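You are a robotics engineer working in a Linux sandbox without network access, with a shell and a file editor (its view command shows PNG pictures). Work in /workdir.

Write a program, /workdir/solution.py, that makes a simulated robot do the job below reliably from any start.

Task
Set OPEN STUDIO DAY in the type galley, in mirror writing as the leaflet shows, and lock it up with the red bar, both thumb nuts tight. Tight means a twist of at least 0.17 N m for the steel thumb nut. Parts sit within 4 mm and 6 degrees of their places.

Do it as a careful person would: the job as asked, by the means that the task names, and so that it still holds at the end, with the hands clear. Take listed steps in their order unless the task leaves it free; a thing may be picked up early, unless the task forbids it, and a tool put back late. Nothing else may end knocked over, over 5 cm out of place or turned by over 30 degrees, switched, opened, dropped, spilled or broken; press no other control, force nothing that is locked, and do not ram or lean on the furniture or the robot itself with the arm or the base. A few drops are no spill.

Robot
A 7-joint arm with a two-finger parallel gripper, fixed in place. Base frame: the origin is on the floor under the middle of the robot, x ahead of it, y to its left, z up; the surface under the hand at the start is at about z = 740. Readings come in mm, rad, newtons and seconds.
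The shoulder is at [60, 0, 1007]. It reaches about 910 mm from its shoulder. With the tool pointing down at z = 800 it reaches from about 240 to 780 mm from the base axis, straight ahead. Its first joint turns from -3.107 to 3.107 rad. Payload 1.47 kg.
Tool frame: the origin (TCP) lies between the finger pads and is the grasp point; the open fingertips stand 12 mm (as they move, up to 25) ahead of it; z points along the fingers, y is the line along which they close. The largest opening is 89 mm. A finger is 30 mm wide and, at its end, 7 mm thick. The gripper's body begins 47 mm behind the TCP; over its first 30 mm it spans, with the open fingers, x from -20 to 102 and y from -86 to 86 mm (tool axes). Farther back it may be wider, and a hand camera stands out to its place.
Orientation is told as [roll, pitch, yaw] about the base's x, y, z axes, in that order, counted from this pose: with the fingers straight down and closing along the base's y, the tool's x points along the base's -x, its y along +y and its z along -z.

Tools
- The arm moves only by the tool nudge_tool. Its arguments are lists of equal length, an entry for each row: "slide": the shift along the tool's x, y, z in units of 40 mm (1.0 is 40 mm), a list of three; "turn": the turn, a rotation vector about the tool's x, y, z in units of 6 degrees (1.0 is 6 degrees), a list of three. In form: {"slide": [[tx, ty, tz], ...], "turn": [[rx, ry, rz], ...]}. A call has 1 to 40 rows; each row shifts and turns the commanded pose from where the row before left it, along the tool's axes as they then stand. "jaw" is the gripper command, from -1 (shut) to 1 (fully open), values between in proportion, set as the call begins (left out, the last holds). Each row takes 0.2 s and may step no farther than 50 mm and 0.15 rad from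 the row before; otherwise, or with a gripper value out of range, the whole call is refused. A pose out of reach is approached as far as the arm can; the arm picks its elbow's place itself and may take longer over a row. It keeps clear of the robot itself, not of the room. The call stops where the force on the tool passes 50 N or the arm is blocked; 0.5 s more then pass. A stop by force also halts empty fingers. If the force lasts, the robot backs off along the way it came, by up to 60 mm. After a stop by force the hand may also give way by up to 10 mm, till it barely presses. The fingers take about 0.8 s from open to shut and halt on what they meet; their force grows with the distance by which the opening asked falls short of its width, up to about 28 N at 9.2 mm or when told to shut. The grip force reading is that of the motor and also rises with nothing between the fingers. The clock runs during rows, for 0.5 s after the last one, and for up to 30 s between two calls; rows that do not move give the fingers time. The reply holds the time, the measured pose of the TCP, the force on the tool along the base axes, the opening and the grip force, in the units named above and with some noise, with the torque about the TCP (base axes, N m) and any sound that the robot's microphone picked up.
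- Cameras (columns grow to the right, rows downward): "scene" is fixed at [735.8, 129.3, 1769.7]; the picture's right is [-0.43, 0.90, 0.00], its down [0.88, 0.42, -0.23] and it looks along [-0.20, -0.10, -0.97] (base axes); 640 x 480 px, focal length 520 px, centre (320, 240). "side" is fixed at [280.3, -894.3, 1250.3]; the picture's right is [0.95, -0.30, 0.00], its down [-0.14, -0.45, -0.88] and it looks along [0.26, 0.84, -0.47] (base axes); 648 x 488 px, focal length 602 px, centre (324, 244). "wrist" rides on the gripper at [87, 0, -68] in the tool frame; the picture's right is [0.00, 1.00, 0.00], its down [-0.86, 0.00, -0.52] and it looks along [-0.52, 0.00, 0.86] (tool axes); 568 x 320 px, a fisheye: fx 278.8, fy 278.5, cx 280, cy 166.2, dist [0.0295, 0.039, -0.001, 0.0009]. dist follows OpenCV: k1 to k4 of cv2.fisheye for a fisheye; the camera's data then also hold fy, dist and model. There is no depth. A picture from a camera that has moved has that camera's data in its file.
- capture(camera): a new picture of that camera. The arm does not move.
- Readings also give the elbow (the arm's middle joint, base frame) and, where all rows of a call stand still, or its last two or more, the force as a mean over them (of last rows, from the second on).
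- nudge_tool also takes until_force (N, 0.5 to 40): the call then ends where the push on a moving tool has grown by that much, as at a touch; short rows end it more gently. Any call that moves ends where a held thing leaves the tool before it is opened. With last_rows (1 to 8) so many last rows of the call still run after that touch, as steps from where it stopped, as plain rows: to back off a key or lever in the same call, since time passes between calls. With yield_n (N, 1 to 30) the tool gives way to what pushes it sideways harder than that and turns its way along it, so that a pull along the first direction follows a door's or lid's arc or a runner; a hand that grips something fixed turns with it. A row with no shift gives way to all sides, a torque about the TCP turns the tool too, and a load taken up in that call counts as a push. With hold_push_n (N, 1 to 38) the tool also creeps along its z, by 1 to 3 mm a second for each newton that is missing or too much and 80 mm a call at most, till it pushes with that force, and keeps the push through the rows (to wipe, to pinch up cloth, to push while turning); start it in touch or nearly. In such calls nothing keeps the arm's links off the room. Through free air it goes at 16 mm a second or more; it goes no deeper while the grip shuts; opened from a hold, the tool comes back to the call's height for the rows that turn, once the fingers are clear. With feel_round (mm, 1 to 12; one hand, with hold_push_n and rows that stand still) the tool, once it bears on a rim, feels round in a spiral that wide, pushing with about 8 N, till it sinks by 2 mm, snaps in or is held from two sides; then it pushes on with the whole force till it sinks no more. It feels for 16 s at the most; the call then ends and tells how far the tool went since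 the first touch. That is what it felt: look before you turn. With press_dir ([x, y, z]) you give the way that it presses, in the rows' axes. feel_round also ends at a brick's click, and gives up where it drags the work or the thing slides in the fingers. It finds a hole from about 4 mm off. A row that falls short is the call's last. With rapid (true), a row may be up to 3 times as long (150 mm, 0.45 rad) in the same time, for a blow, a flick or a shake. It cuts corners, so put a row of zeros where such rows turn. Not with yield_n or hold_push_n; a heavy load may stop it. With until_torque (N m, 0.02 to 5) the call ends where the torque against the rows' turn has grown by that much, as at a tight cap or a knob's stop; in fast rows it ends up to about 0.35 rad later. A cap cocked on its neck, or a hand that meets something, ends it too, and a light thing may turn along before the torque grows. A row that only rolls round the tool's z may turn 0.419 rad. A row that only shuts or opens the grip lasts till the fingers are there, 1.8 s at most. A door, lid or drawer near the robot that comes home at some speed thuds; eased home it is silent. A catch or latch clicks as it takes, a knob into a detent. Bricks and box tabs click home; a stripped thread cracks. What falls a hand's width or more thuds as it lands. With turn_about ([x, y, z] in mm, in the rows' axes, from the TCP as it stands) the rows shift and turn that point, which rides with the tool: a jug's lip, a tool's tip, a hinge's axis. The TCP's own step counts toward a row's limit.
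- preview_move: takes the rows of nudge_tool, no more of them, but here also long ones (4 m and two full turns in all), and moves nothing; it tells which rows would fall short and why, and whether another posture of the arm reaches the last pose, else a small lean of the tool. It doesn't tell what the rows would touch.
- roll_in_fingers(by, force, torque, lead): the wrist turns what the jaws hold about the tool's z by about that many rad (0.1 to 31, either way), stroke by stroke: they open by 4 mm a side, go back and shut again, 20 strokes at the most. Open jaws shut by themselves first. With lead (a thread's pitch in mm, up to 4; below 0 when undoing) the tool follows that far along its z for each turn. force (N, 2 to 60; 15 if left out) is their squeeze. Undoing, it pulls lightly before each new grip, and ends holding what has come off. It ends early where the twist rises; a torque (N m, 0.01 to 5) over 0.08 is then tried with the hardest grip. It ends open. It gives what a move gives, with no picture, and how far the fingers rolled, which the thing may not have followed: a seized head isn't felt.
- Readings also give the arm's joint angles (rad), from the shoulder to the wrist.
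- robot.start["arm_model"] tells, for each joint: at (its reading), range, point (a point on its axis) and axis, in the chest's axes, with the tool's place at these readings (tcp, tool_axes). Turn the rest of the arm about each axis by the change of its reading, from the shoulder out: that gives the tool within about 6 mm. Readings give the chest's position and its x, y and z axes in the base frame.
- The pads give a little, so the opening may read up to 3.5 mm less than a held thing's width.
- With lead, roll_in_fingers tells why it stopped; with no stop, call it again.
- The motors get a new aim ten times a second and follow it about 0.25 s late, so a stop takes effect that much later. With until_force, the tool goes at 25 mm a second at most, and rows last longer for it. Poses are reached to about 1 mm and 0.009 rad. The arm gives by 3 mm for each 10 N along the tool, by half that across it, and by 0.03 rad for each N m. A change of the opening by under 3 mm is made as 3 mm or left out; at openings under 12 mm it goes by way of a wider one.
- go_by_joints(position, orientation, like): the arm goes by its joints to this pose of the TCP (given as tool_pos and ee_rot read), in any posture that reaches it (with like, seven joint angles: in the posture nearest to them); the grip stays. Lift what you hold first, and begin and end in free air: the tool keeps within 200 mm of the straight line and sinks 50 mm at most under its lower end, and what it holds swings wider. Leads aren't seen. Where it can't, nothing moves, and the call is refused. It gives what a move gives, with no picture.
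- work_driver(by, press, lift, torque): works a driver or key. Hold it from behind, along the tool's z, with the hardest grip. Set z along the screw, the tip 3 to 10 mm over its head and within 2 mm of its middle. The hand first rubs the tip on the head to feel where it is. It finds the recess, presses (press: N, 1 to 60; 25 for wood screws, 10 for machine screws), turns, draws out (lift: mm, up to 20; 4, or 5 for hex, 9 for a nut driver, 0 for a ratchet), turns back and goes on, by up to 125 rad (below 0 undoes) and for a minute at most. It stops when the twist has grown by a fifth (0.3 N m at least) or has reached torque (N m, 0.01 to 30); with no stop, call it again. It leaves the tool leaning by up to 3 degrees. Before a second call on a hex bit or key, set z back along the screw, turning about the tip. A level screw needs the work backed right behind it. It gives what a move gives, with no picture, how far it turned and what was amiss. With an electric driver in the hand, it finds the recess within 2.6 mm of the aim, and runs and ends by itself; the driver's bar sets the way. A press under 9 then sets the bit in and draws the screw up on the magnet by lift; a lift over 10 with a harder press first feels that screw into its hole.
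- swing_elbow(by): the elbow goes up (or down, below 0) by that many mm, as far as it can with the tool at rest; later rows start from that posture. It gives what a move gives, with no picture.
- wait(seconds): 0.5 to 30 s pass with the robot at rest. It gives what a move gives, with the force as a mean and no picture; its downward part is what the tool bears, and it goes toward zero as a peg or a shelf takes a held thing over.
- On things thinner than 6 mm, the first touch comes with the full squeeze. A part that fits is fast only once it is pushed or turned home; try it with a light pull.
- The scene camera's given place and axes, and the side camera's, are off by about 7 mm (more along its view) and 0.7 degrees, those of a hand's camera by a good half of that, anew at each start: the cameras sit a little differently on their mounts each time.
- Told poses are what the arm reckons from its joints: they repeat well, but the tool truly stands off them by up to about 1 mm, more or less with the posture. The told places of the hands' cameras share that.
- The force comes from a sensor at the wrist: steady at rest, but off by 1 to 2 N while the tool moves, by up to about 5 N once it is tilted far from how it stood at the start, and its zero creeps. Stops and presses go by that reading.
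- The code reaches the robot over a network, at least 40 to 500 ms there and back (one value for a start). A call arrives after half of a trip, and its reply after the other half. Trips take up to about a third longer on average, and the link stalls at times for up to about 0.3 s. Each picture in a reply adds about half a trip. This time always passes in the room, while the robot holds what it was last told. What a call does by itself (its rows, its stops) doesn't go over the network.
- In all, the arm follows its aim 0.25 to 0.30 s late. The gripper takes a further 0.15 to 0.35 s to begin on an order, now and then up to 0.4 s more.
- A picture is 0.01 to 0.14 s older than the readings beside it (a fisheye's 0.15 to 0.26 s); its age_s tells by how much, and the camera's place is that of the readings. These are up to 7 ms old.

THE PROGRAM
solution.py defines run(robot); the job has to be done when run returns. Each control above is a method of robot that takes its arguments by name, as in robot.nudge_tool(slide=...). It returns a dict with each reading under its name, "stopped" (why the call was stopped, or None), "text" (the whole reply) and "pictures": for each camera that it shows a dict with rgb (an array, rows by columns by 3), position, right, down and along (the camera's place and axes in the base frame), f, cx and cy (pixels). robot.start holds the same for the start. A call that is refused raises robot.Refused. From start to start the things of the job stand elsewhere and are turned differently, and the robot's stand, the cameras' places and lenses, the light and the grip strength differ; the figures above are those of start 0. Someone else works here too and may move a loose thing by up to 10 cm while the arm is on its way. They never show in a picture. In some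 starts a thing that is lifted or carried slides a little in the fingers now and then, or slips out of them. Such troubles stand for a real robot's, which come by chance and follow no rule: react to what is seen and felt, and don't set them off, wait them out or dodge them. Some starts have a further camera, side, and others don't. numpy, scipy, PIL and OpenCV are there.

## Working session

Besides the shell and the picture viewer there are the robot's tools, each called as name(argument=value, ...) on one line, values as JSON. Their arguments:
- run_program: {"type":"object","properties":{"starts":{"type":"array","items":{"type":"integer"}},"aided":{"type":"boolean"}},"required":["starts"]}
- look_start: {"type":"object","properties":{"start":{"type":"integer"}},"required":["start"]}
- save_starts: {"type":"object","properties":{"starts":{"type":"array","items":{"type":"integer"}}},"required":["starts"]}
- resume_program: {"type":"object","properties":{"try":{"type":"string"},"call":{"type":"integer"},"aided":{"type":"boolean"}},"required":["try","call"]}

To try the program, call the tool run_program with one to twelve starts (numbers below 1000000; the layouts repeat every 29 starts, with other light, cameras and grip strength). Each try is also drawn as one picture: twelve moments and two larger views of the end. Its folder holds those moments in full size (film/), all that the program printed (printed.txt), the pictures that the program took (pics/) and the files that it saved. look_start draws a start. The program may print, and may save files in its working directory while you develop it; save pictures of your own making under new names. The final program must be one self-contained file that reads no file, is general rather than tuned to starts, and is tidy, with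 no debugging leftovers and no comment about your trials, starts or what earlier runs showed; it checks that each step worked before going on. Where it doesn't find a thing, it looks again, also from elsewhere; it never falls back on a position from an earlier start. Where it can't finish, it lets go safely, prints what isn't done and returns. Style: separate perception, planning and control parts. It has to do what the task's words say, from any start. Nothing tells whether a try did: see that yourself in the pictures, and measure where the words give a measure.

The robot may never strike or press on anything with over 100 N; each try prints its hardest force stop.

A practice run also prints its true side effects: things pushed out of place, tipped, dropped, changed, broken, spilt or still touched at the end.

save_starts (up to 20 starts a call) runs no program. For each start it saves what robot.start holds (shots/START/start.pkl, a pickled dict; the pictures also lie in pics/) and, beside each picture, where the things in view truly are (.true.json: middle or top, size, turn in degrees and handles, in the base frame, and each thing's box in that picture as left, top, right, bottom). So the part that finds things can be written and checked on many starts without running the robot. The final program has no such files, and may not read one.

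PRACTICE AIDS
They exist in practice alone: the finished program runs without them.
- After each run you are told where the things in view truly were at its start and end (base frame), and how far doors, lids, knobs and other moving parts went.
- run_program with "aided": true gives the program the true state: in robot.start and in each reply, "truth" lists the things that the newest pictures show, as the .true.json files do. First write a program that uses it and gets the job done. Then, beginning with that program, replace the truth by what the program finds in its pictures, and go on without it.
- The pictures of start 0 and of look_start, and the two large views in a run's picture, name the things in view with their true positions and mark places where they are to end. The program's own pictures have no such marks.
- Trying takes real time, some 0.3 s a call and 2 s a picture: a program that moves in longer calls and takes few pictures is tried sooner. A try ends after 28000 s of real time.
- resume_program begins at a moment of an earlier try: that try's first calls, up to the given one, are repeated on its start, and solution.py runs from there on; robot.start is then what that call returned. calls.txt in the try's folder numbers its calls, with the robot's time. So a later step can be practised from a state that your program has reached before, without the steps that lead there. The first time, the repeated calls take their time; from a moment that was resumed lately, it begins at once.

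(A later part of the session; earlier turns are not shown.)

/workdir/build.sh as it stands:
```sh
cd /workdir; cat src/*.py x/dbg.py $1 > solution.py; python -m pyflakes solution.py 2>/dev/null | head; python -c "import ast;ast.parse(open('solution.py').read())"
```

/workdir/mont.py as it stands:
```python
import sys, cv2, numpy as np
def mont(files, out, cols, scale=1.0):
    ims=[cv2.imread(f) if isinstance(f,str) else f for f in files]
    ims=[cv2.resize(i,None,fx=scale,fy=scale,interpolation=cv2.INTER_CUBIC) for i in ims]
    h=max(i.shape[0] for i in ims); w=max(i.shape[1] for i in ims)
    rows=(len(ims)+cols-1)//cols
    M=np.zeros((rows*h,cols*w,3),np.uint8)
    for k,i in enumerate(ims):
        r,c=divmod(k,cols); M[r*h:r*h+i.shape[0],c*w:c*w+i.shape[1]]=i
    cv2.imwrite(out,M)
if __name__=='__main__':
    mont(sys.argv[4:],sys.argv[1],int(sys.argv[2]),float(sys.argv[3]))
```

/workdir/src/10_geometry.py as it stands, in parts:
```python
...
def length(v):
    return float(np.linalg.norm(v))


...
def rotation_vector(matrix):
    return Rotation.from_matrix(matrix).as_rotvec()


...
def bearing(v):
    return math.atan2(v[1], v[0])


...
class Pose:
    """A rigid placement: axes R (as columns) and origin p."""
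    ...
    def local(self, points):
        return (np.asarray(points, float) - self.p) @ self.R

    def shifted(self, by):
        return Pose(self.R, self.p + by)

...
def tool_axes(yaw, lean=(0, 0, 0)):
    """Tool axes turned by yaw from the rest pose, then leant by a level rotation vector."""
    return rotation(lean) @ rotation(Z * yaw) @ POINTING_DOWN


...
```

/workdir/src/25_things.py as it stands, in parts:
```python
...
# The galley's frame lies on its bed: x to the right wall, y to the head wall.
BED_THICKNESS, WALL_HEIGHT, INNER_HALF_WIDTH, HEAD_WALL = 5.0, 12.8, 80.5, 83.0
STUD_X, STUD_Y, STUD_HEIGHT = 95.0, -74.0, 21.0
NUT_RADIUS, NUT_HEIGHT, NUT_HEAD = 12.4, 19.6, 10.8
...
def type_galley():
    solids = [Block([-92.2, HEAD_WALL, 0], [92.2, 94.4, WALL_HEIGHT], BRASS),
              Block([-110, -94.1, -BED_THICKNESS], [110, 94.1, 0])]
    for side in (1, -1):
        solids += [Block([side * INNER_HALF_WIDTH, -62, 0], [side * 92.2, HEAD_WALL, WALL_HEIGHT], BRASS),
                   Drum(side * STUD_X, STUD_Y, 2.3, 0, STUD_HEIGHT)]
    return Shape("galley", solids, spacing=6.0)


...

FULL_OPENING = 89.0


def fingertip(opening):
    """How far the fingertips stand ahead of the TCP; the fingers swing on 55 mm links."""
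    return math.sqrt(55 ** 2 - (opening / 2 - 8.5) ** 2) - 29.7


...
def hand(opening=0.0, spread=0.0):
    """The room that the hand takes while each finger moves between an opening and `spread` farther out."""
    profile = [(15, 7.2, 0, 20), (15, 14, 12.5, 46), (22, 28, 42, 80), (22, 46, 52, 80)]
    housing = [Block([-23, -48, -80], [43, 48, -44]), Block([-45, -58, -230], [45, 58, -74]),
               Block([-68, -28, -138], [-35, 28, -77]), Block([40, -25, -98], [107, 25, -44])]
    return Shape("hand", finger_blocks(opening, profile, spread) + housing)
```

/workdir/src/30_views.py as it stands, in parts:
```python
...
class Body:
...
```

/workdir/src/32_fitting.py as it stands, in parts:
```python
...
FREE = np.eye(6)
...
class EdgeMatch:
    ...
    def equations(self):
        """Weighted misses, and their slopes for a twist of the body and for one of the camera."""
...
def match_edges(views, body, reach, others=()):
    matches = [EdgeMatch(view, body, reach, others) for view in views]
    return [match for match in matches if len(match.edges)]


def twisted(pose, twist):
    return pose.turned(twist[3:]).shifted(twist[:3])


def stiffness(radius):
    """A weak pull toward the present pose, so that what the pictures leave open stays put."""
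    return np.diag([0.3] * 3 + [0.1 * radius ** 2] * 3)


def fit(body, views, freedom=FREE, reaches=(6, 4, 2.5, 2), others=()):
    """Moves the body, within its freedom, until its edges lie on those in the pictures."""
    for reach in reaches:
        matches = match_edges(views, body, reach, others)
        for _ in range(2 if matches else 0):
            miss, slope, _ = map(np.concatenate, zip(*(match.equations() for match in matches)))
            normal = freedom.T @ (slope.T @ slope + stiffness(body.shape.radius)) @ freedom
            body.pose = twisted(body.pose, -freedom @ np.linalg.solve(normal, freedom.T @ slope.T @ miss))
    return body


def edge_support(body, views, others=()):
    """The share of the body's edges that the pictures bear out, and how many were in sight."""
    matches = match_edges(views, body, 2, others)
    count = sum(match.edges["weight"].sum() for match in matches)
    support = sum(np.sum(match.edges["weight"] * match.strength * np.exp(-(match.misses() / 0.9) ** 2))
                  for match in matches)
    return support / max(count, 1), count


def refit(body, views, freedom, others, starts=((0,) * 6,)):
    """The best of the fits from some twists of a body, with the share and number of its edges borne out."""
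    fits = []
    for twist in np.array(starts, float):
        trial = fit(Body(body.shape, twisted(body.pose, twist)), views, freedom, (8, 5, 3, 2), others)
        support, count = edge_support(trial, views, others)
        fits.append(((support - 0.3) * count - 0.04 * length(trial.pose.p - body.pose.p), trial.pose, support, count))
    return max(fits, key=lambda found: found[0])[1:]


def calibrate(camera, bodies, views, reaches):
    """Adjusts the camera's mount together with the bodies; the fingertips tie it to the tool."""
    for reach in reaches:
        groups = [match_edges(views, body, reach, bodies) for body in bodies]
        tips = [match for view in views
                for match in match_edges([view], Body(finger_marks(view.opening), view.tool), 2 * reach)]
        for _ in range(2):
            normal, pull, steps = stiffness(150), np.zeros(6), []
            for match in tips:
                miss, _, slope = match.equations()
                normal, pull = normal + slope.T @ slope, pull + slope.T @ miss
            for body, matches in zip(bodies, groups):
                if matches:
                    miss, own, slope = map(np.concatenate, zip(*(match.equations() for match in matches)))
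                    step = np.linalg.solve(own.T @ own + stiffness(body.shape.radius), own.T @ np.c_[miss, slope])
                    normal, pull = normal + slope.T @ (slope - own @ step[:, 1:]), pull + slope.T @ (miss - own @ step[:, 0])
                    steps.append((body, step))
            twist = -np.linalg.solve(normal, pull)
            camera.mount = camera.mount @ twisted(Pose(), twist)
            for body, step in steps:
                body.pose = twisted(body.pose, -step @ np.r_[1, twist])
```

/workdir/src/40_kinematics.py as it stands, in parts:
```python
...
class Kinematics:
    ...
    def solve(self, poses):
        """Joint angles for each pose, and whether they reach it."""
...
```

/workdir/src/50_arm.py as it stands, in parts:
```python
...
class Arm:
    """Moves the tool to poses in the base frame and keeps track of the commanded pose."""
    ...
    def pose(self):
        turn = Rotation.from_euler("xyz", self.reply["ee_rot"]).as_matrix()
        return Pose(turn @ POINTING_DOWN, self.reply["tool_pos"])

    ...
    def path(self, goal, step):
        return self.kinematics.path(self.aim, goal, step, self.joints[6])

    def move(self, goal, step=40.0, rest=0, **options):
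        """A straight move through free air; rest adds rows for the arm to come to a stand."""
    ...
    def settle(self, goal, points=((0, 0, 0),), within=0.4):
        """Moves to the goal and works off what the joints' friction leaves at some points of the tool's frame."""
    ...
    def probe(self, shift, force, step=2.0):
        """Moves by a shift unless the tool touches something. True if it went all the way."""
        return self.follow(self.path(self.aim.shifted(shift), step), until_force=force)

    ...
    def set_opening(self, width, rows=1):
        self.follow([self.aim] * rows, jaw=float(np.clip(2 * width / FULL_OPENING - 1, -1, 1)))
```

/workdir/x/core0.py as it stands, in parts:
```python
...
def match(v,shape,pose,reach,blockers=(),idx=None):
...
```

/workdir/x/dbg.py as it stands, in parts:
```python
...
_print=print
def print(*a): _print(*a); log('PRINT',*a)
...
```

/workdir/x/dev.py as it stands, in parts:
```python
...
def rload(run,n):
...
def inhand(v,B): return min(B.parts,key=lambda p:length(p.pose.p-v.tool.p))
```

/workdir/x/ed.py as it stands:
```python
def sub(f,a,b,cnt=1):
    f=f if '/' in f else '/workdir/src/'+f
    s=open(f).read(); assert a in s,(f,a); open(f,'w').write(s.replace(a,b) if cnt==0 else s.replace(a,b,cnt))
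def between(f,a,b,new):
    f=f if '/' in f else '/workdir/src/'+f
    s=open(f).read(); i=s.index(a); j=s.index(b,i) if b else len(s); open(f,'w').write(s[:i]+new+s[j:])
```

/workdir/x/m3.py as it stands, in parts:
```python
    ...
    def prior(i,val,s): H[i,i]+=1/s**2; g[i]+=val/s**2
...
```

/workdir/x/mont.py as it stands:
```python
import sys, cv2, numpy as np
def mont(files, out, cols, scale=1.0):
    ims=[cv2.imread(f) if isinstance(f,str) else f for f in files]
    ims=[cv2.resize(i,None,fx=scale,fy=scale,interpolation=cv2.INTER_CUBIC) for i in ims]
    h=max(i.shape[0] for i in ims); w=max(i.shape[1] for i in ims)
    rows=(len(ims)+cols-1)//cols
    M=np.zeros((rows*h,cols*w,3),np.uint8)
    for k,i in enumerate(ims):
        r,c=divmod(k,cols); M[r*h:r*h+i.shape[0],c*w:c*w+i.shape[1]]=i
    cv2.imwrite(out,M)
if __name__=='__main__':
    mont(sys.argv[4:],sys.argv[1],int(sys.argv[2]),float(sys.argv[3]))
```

View /workdir/v/a.png

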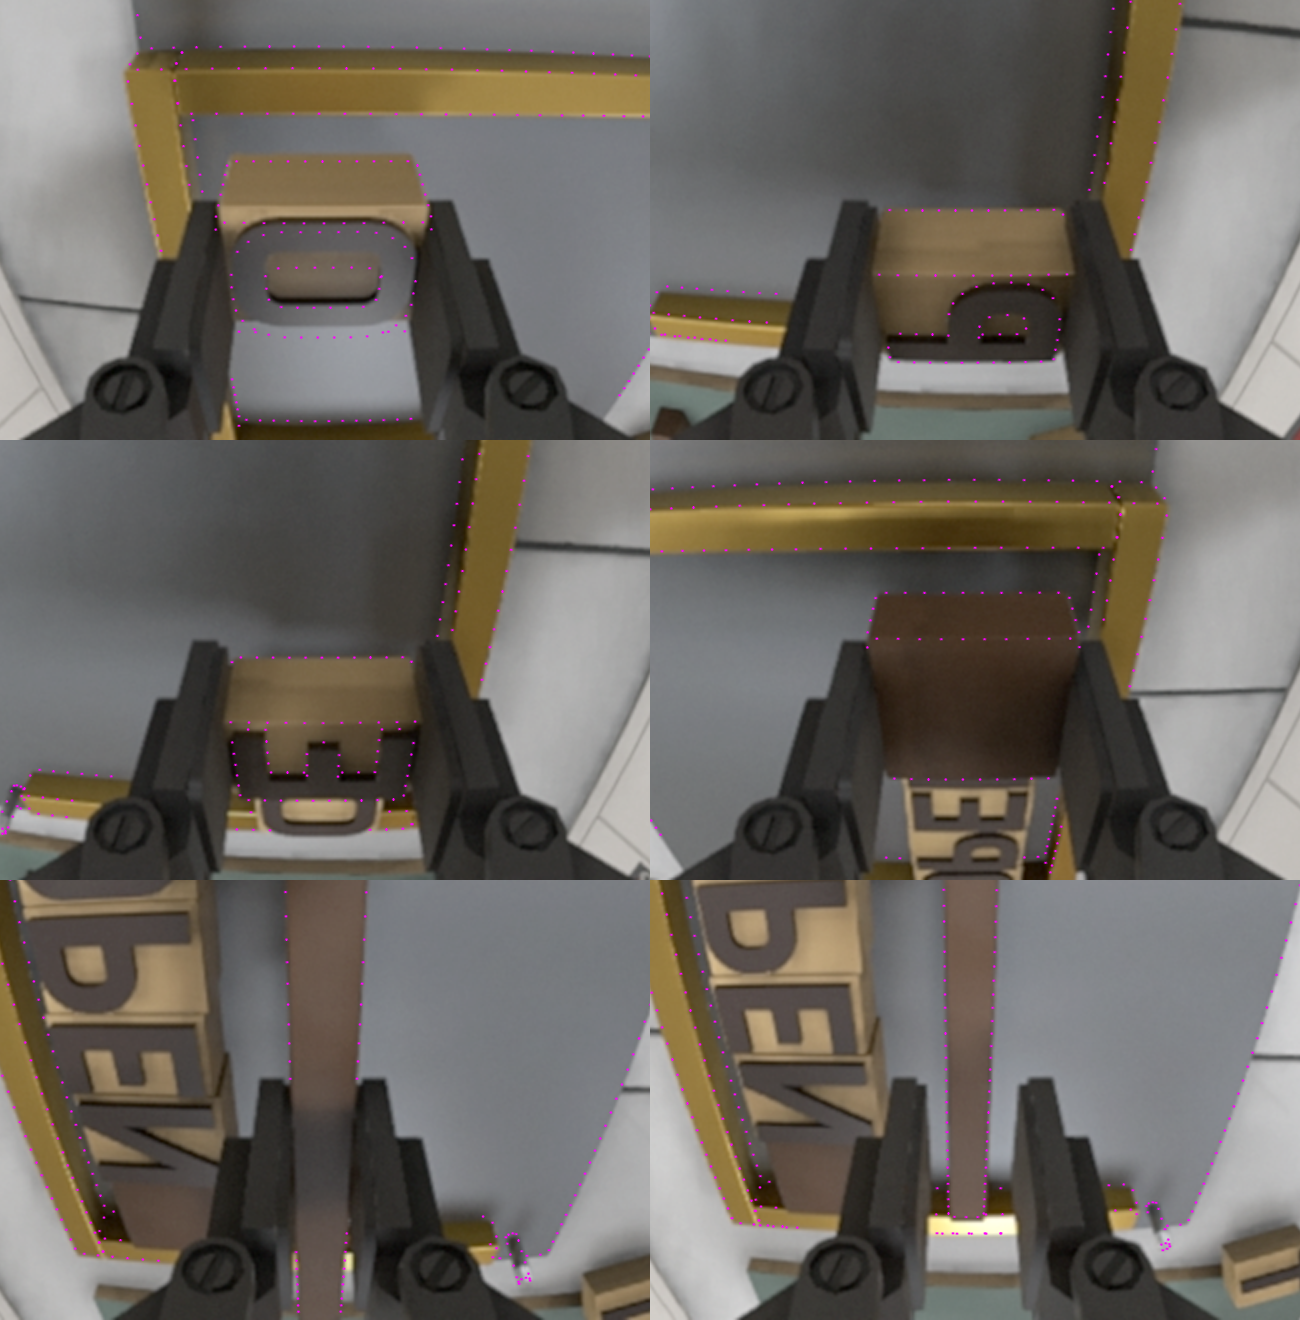

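```bash
cd /workdir && cat >> x/dev.py <<'E'
def tname(t):
    n=t['name']
    if 'letter' in n: return n.split()[2].upper()
    for k,o in (('narrow','narrow quad'),('wide','wide quad'),('reglet','reglet'),('bar','red bar'),('nut','nut'),('galley','galley')):
        if k in n: return o
def cmp(v,B,only=None):
    G=B.galley.pose
    for t in v.truth or []:
        nm=tname(t); c=np.array(t['centre'])
        if nm=='galley': print('  galley',G.p+8*Z-c,np.degrees(bearing(G.R[:,0])),t['yaw']); continue
        P=[p for p in B.parts if p.name==nm]
        if not P: continue
        p=min(P,key=lambda p:length(p.pose.p-c))
        if only is None or only(p): print('  ',nm,'est',G.local(p.pose.p),'true',G.local(c),'tilt',t['tilt'],'yaw',t['yaw'])
E
cat > x/r1.py <<'E'
from dev import *
for n in (32,33,34,37):
    v,B=rload('012',n); print(n,B.galley.pose.local(v.tool.p)); cmp(v,B,lambda p:length(p.pose.p-B.galley.pose.p)<110)
E
cd x && python r1.py; cd ..; grep -v KEY runs/012_start0/log.txt | sed -n '88,95p' | cut -c1-140; cat runs/012_start0/calls.txt | sed -n '168,176p'
```

```text
32 [ 0.26  2.88 60.46]
  galley [-0.69 -0.58  0.04] -87.22855957266538 -87.0
   O est [66.55 48.42 11.5 ] true [63.85 48.66 12.96] tilt 0 yaw 93.0
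   P est [36.66 48.58 11.5 ] true [33.84 49.11 12.96] tilt 0 yaw -87.0
   E est [10.71 49.51 11.5 ] true [ 8.82 49.32 12.96] tilt 0 yaw -87.0
   N est [-18.41  47.93  11.5 ] true [-20.29  47.73  12.96] tilt 0 yaw -87.0
   narrow quad est [-57.15  48.01   7.75] true [-57.3   48.52   8.96] tilt 0 yaw -87.0
   reglet est [ 0.6   3.   36.65] true [ 0.6   3.67 36.96] tilt 0 yaw -87.0
33 [-1.73  2.34 74.86]
  galley [-0.75  0.26  0.04] -87.18083860335584 -87.0
   O est [66.55 48.42 11.5 ] true [64.73 48.63 12.96] tilt 0 yaw 93.0
   P est [36.66 48.58 11.5 ] true [34.72 49.1  12.96] tilt 0 yaw -87.0
   E est [10.71 49.51 11.5 ] true [ 9.7  49.33 12.96] tilt 0 yaw -87.0
   N est [-18.41  47.93  11.5 ] true [-19.42  47.76  12.96] tilt 0 yaw -87.0
   narrow quad est [-57.15  48.01   7.75] true [-56.42  48.58   8.96] tilt 0 yaw -87.0
   reglet est [0.46 2.69 7.75] true [-0.6   2.78  8.96] tilt 0 yaw -87.0
34 [ -3.75 -53.52 152.56]
  galley [-0.25  0.23  0.04] -87.13505005360966 -87.0
   O est [66.55 48.42 11.5 ] true [64.71 48.08 12.96] tilt 0 yaw 93.0
   P est [36.66 48.58 11.5 ] true [34.7  48.58 12.96] tilt 0 yaw -87.0
   E est [10.71 49.51 11.5 ] true [ 9.68 48.83 12.96] tilt 0 yaw -87.0
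   N est [-18.41  47.93  11.5 ] true [-19.44  47.29  12.96] tilt 0 yaw -87.0
   narrow quad est [-57.15  48.01   7.75] true [-56.44  48.14   8.96] tilt 0 yaw -87.0
   reglet est [1.83 1.88 7.75] true [-0.66  2.29  8.96] tilt 0 yaw -87.0
37 [ -5.93 -52.89 152.26]
  galley [-1.19 -0.28  0.04] -87.24663645460379 -87.0
   O est [64.4  48.74 11.5 ] true [64.16 49.16 12.96] tilt 0 yaw 93.0
   P est [35.17 48.65 11.5 ] true [34.14 49.61 12.96] tilt 0 yaw -87.0
   E est [ 8.96 49.7  11.5 ] true [ 9.12 49.81 12.96] tilt 0 yaw -87.0
   N est [-19.52  48.23  11.5 ] true [-19.99  48.2   12.96] tilt 0 yaw -87.0
   narrow quad est [-58.59  48.51   7.75] true [-56.99  48.98   8.96] tilt 0 yaw -87.0
   reglet est [-1.3   2.93  7.75] true [-1.12  3.25  8.96] tilt 0 yaw -87.0
111 214   settle [0.49 1.58 -0.66] [-0.002 0.005 -0.003]
112 215   settle [-0.41 0.38 -0.158] [0.002 -0.004 0.005]
113 217   settle [-0.51 0.28 -0.158] [0.002 -0.004 -0.003]
114 218   settle [0.192 -0.52 0.042] [-0.002 0.005 -0.003]
116 223 down N 1.07 [0.63 0.121 1.07] 3.00 stopped in row 16: the force on the tool changed by as much as was ask
118 227 packed [2.48 -0.28 2.16] [0.60 1.60 -0.100] stopped in row 7: the force on the tool changed by as much as was aske
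121 231 view 26
121 231 confirm E True 0.78 65.50 0.77 171.24 (0.47 0.010)
168 309.0 s capture
169 310.8 s nudge_tool
170 311.9 s nudge_tool
171 313.1 s nudge_tool
172 314.3 s nudge_tool
173 317.0 s nudge_tool
174 318.6 s nudge_tool
175 320.3 s nudge_tool
176 323.8 s nudge_tool
```

```bash
cd /workdir && cat > x/z1.py <<'E'
def run(robot):
    arm=Arm(robot); print(arm.pose.p,arm.opening,arm.force)
    r=arm.probe(-Z*24,4,step=3); print(r,arm.reply['text'][:700])
    for c in ('wrist','side'):
        try: robot.capture(camera=c)
        except Exception as e: print(e)
E
bash build.sh x/z1.py
```

```text
(no output)
```

resume_program(try="012_start0", call=172)

```text
start 0: the program ran to its end; ended at 318 s after 3 calls; force stops 0; side effects: reglet is still touched; picture: runs/013_start0/film.png
truly, at the start (base frame, mm): type galley middle [624.0, -93.0, 753.0], turned -87.0 degrees; wood letter o sort middle [532.0, 168.0, 761.0], turned -152.0 degrees; wood letter p sort middle [720.0, 186.0, 761.0], turned 125.0 degrees; wood letter e sort middle [662.0, 75.0, 761.0], turned -60.0 degrees; wood letter n sort middle [570.0, 106.0, 761.0], turned -66.0 degrees; narrow spacing quad middle [463.0, -169.0, 748.0], turned -86.0 degrees; wood reglet middle [451.0, 163.0, 757.0], turned -90.0 degrees; wood letter s sort middle [537.0, 296.0, 761.0], turned 113.0 degrees; wood letter t sort middle [475.0, 36.0, 756.0], turned 108.0 degrees; wood letter u sort middle [604.0, 159.0, 761.0], turned -92.0 degrees; wood letter d sort middle [680.0, 295.0, 761.0], turned -86.0 degrees; wood letter i sort middle [712.0, -425.0, 761.0], turned -6.0 degrees; wood letter o sort middle [731.0, -261.0, 761.0], turned -61.0 degrees; wood reglet middle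 [545.0, -335.0, 757.0], turned -90.0 degrees; wood letter d sort middle [703.0, -363.0, 761.0], turned -88.0 degrees; wood letter a sort middle [604.0, 227.0, 761.0], turned -93.0 degrees
truly, at the end (base frame, mm): type galley middle [624.0, -93.0, 753.0], turned -87.0 degrees; wood letter o sort middle [675.0, -155.0, 758.0], turned 93.0 degrees; wood letter p sort middle [674.0, -125.0, 758.0], turned -87.0 degrees; wood letter e sort middle [673.0, -100.0, 758.0], turned -87.0 degrees; wood letter n sort middle [670.0, -71.0, 758.0], turned -87.0 degrees; narrow spacing quad middle [669.0, -34.0, 754.0], turned -87.0 degrees; wood reglet middle [626.0, -92.0, 754.0], turned -87.0 degrees; wood letter s sort middle [537.0, 296.0, 761.0], turned 113.0 degrees; wood letter t sort middle [475.0, 36.0, 756.0], turned 108.0 degrees; wood letter u sort middle [604.0, 159.0, 761.0], turned -92.0 degrees; wood letter d sort middle [680.0, 295.0, 761.0], turned -86.0 degrees; wood letter i sort middle [712.0, -425.0, 761.0], turned -6.0 degrees; wood letter o sort middle [731.0, -261.0, 761.0], turned -61.0 degrees; wood reglet middle [545.0, -335.0, 757.0], turned -90.0 degrees; wood letter d sort middle [703.0, -363.0, 761.0], turned -88.0 degrees; wood letter a sort middle [604.0, 227.0, 761.0], turned -93.0 degrees
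[609.2 -95.8 799.2] 0.0 [ 0.2  0.3 -0.1]
False clock: 317.0
tool_pos: [610.0, -95.6, 778.3]
ee_rot: [0.001, 0.0, 1.625]
force: [0.2, 0.4, 0.4]
wrist_torque: [-0.08, 0.07, 0.0]
gripper_width: 0.0
grip_force: 21.8
joint angles: [-0.23, 0.548, 0.063, 1.868, -0.051, 0.73, 1.379]
elbow: [253.0, -41.9, 1230.2]
joints allow a turn about the tool's z of: [2.269, -5.061]
chest position: [0.1, -0.0, 1007.0]
chest axes: [[1.0, 0.0, 0.0], [0.0, 1.0, 0.0], [0.0, 0.0, 1.0]]
stopped in row 8: the force on the tool changed by as much as was asked; the commanded pose now lies on the row's line, as far along as the tool got
```

```bash
cd /workdir && cat > x/r1.py <<'E'
from dev import *
v,B=rload('012',12); G=B.galley.pose
open('/workdir/x/z1.py','w').write(f'''
G=Pose({G.R.tolist()},{G.p.tolist()})
'''+'''
def run(robot):
    arm=Arm(robot); yaw=bearing(G.R[:,0])
    R=tool_axes(yaw+math.pi/2+math.pi)
    arm.move(Pose(R,G([0,0,90])))
    for op in (0,40):
        arm.set_opening(op)
        for side in (1,-1):
            out=[]
            for d in (5,6.5,8,9.5,11,12.5,14,15.5):
                x=side*(80.5-d-op/2)
                arm.settle(Pose(R,G([x,0,18+fingertip(op)])))
                ok=arm.probe(-Z*17,2.5,step=0.8)
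                p=G.local(arm.pose.p); out.append((round(80.5-side*p[0]-arm.opening/2,1),round(12.8-(p[2]-fingertip(op)),1),int(ok)))
                arm.move(arm.aim.shifted(Z*20),step=10)
            _print(op,side,[tuple(map(float,o)) for o in out])
''')
E
cd x && python r1.py && cd .. && bash build.sh x/z1.py
```

```text
(no output)
```

resume_program(try="012_start0", call=25)

```text
start 0: the program ran to its end; ended at 364 s after 182 calls; force stops 0; side effects: none; picture: runs/014_start0/film.png
truly, at the start (base frame, mm): type galley middle [624.0, -93.0, 753.0], turned -87.0 degrees; wood letter o sort middle [532.0, 168.0, 761.0], turned -152.0 degrees; wood letter p sort middle [720.0, 186.0, 761.0], turned 125.0 degrees; wood letter e sort middle [662.0, 75.0, 761.0], turned -60.0 degrees; wood letter n sort middle [570.0, 106.0, 761.0], turned -66.0 degrees; narrow spacing quad middle [463.0, -169.0, 748.0], turned -86.0 degrees; wood reglet middle [451.0, 163.0, 757.0], turned -90.0 degrees; wood letter s sort middle [537.0, 296.0, 761.0], turned 113.0 degrees; wood letter t sort middle [475.0, 36.0, 756.0], turned 108.0 degrees; wood letter u sort middle [604.0, 159.0, 761.0], turned -92.0 degrees; wood letter d sort middle [680.0, 295.0, 761.0], turned -86.0 degrees; wood letter i sort middle [712.0, -425.0, 761.0], turned -6.0 degrees; wood letter o sort middle [731.0, -261.0, 761.0], turned -61.0 degrees; wood reglet middle [545.0, -335.0, 757.0], turned -90.0 degrees; wood letter d sort middle [703.0, -363.0, 761.0], turned -88.0 degrees; wood letter a sort middle [604.0, 227.0, 761.0], turned -93.0 degrees
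truly, at the end (base frame, mm): type galley middle [624.0, -93.0, 753.0], turned -87.0 degrees; wood letter o sort middle [532.0, 168.0, 761.0], turned -152.0 degrees; wood letter p sort middle [720.0, 186.0, 761.0], turned 125.0 degrees; wood letter e sort middle [662.0, 75.0, 761.0], turned -60.0 degrees; wood letter n sort middle [570.0, 106.0, 761.0], turned -66.0 degrees; narrow spacing quad middle [463.0, -169.0, 748.0], turned -86.0 degrees; wood reglet middle [451.0, 163.0, 757.0], turned -90.0 degrees; wood letter s sort middle [537.0, 296.0, 761.0], turned 113.0 degrees; wood letter t sort middle [475.0, 36.0, 756.0], turned 108.0 degrees; wood letter u sort middle [604.0, 159.0, 761.0], turned -92.0 degrees; wood letter d sort middle [680.0, 295.0, 761.0], turned -86.0 degrees; wood letter i sort middle [712.0, -425.0, 761.0], turned -6.0 degrees; wood letter o sort middle [731.0, -261.0, 761.0], turned -61.0 degrees; wood reglet middle [545.0, -335.0, 757.0], turned -90.0 degrees; wood letter d sort middle [703.0, -363.0, 761.0], turned -88.0 degrees; wood letter a sort middle [604.0, 227.0, 761.0], turned -93.0 degrees
0 1 [(5.3, -0.3, 0.0), (7.1, 7.0, 0.0), (7.9, 7.1, 0.0), (9.9, 7.4, 0.0), (10.9, 7.4, 0.0), (12.8, 7.2, 0.0), (13.6, 12.6, 1.0), (15.0, 12.3, 1.0)]
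0 -1 [(5.6, -0.3, 0.0), (6.8, 1.0, 0.0), (8.0, 7.1, 0.0), (9.6, 7.0, 0.0), (10.2, 7.0, 0.0), (12.8, 7.4, 0.0), (14.1, 11.8, 1.0), (16.2, 12.1, 1.0)]
40 1 [(4.9, -1.1, 0.0), (5.9, -0.7, 0.0), (8.2, 6.9, 0.0), (9.6, 6.7, 0.0), (11.0, 6.8, 0.0), (12.4, 6.9, 0.0), (13.7, 6.8, 0.0), (15.8, 12.0, 1.0)]
40 -1 [(5.7, -1.0, 0.0), (7.0, -0.3, 0.0), (8.6, 6.8, 0.0), (10.6, 6.8, 0.0), (11.2, 6.9, 0.0), (13.1, 6.8, 0.0), (14.1, 6.7, 0.0), (15.6, 11.9, 1.0)]
```

```bash
cd /workdir
python - <<'E'
import sys; sys.path.insert(0,'x')
from ed import *
sub('25_things.py',"= 5.0, 12.8, 80.5, 83.0","= 6.0, 12.0, 80.5, 83.0")
sub('25_things.py',"= 95.0, -74.0, 21.0","= 95.0, -74.0, 20.0")
sub('25_things.py',"[110, 94.1, 0])]","[110, 94.1, -0.6])]")
sub('25_things.py',"(15, 14, 12.5, 46)","(15, 14.2, 7, 46)")
sub('25_things.py',"\n\n\n\nFULL_OPENING = 89.0","\n\n\nFULL_OPENING, FINGER_HALF_WIDTH = 89.0, 15.0")

between('32_fitting.py','def fit(body','def edge_support','''def fit(body, views, freedom=FREE, reaches=(6, 4, 2.5, 2), others=(), anchor=None):
    """Moves the body, within its freedom, until its edges lie on those in the pictures.

    An anchor is a pose that draws the body back, with the pull's strength along each freedom.
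    """
    home, strength = anchor or (body.pose, np.zeros(freedom.shape[1]))
    for reach in reaches:
        matches = match_edges(views, body, reach, others)
        for _ in range(2 if matches else 0):
            miss, slope, _ = map(np.concatenate, zip(*(match.equations() for match in matches)))
            drift = freedom.T @ np.r_[body.pose.p - home.p, rotation_vector(body.pose.R @ home.R.T)]
            normal = freedom.T @ (slope.T @ slope + stiffness(body.shape.radius)) @ freedom + np.diag(strength)
            pull = freedom.T @ slope.T @ miss + strength * drift
            body.pose = twisted(body.pose, -freedom @ np.linalg.solve(normal, pull))
    return body


''')
between('32_fitting.py','def refit(','def calibrate','''def refit(body, views, freedom, others, starts=((0,) * 6,), anchor=None):
    """The best of the fits from some twists of a body, with the share and number of its edges borne out."""
    fits = []
    for twist in np.array(starts, float):
        trial = fit(Body(body.shape, twisted(body.pose, twist)), views, freedom, (8, 5, 3, 2), others, anchor)
        support, count = edge_support(trial, views, others)
        fits.append(((support - 0.3) * count - 0.04 * length(trial.pose.p - body.pose.p), trial.pose, support, count))
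    return max(fits, key=lambda found: found[0])[1:]


''')
E
cat > x/r1.py <<'E'
from dev import *
for n in (13,16,22,25,28,29,32):
    v,B=rload('012',n); p=inhand(v,B); x,y,z=v.tool.R.T; none=np.zeros(3); others=[t for t in B.things if t is not p]
    F=np.array([[*x,*none],[*z,*none],[*none,*y],[*none,*z]]).T
    t=min((t for t in v.truth),key=lambda t:length(np.array(t['centre'])-p.pose.p))
    print(n,p.name,'prior',edge_support(p,[v],others),'true',v.tool.local(np.array(t['centre']))-v.tool.local(p.pose.p),t['tilt'])
    for k in (0,3,10,30):
        pose,e,c=refit(p,[v],F,others,anchor=(p.pose,k/np.array([0.8,3,0.06,0.01])**2))
        print('   ',k,v.tool.local(pose.p)-v.tool.local(p.pose.p),np.degrees(rotation_vector(pose.R@p.pose.R.T)@v.tool.R),round(e,2))
E
cd x; python r1.py
```

```text
13 O prior (np.float64(0.20714021792173415), np.float64(84.5)) true [ 0.32 -0.03  3.64] 3
    0 [-0.31  0.    3.39] [ 0.01 -2.71 -0.5 ] 0.52
    3 [-0.07  0.    3.12] [ 0.   -2.77 -0.1 ] 0.5
    10 [0.09 0.   2.9 ] [ 0.   -1.87 -0.02] 0.44
    30 [ 0.17 -0.    2.4 ] [ 0.    0.08 -0.01] 0.46
16 P prior (np.float64(0.4430163175150487), np.float64(56.5)) true [ 0.88  0.53 -0.35] 1
    0 [ 1.51  0.   -1.39] [-0.    0.08 -0.18] 0.56
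    3 [ 0.38 -0.   -0.17] [-0.    0.52 -0.03] 0.51
    10 [0.14 0.   0.07] [-0.    0.43 -0.01] 0.48
    30 [0.06 0.   0.12] [-0.    0.19 -0.  ] 0.46
22 E prior (np.float64(0.6249738463636322), np.float64(63.5)) true [1.47 0.47 0.05] 0
    0 [ 0.36  0.   -0.42] [-0.    0.85 -0.07] 0.69
    3 [ 0.05  0.   -0.18] [-0.    0.62 -0.03] 0.68
    10 [ 0.03  0.   -0.15] [-0.    0.52 -0.01] 0.69
    30 [ 0.01 -0.   -0.14] [-0.    0.32 -0.  ] 0.68
25 N prior (np.float64(0.4075663445243109), np.float64(75.5)) true [ 0.12 -0.29  0.05] 0
    0 [-0.36 -0.   -0.01] [-0.    0.78 -0.53] 0.66
    3 [-0.14  0.   -0.24] [-0.    0.75 -0.15] 0.63
    10 [-0.08  0.   -0.33] [-0.    0.64 -0.06] 0.62
    30 [-0.05 -0.   -0.38] [-0.    0.47 -0.02] 0.61
28 narrow quad prior (np.float64(0.6319557301530618), np.float64(35.0)) true [ 0.13 -0.13 -0.12] 0
    0 [ 0.16  0.   -1.44] [ 0.01 -4.75  0.15] 0.6
    3 [ 0.1 -0.  -1.3] [ 0.   -4.06  0.05] 0.55
    10 [-0.11  0.    0.18] [ 0.   -0.25  0.01] 0.65
    30 [-0.03  0.    0.05] [0.   0.05 0.  ] 0.64
29 narrow quad prior (np.float64(0.43148583683352637), np.float64(35.0)) true [0.03 0.66 1.87] 5
    0 [-0.87  0.    2.21] [-0.    2.91  0.08] 0.64
    3 [-0.33  0.    1.32] [-0.    2.24 -0.01] 0.52
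    10 [-0.07  0.    0.41] [-0.    0.66 -0.02] 0.48
    30 [-0.02  0.    0.15] [ 0.    0.19 -0.01] 0.45
32 reglet prior (np.float64(0.6789158953684017), np.float64(61.0)) true [ 0.01 -0.67 -0.31] 0
    0 [ 1.49 -0.   -0.54] [ 0.   -0.22  0.08] 0.68
    3 [ 0.23  0.   -0.26] [0.   0.68 0.01] 0.69
    10 [-0.1   0.   -0.36] [0.   0.33 0.02] 0.73
    30 [-0.07 -0.   -0.22] [0.   0.22 0.04] 0.72
```

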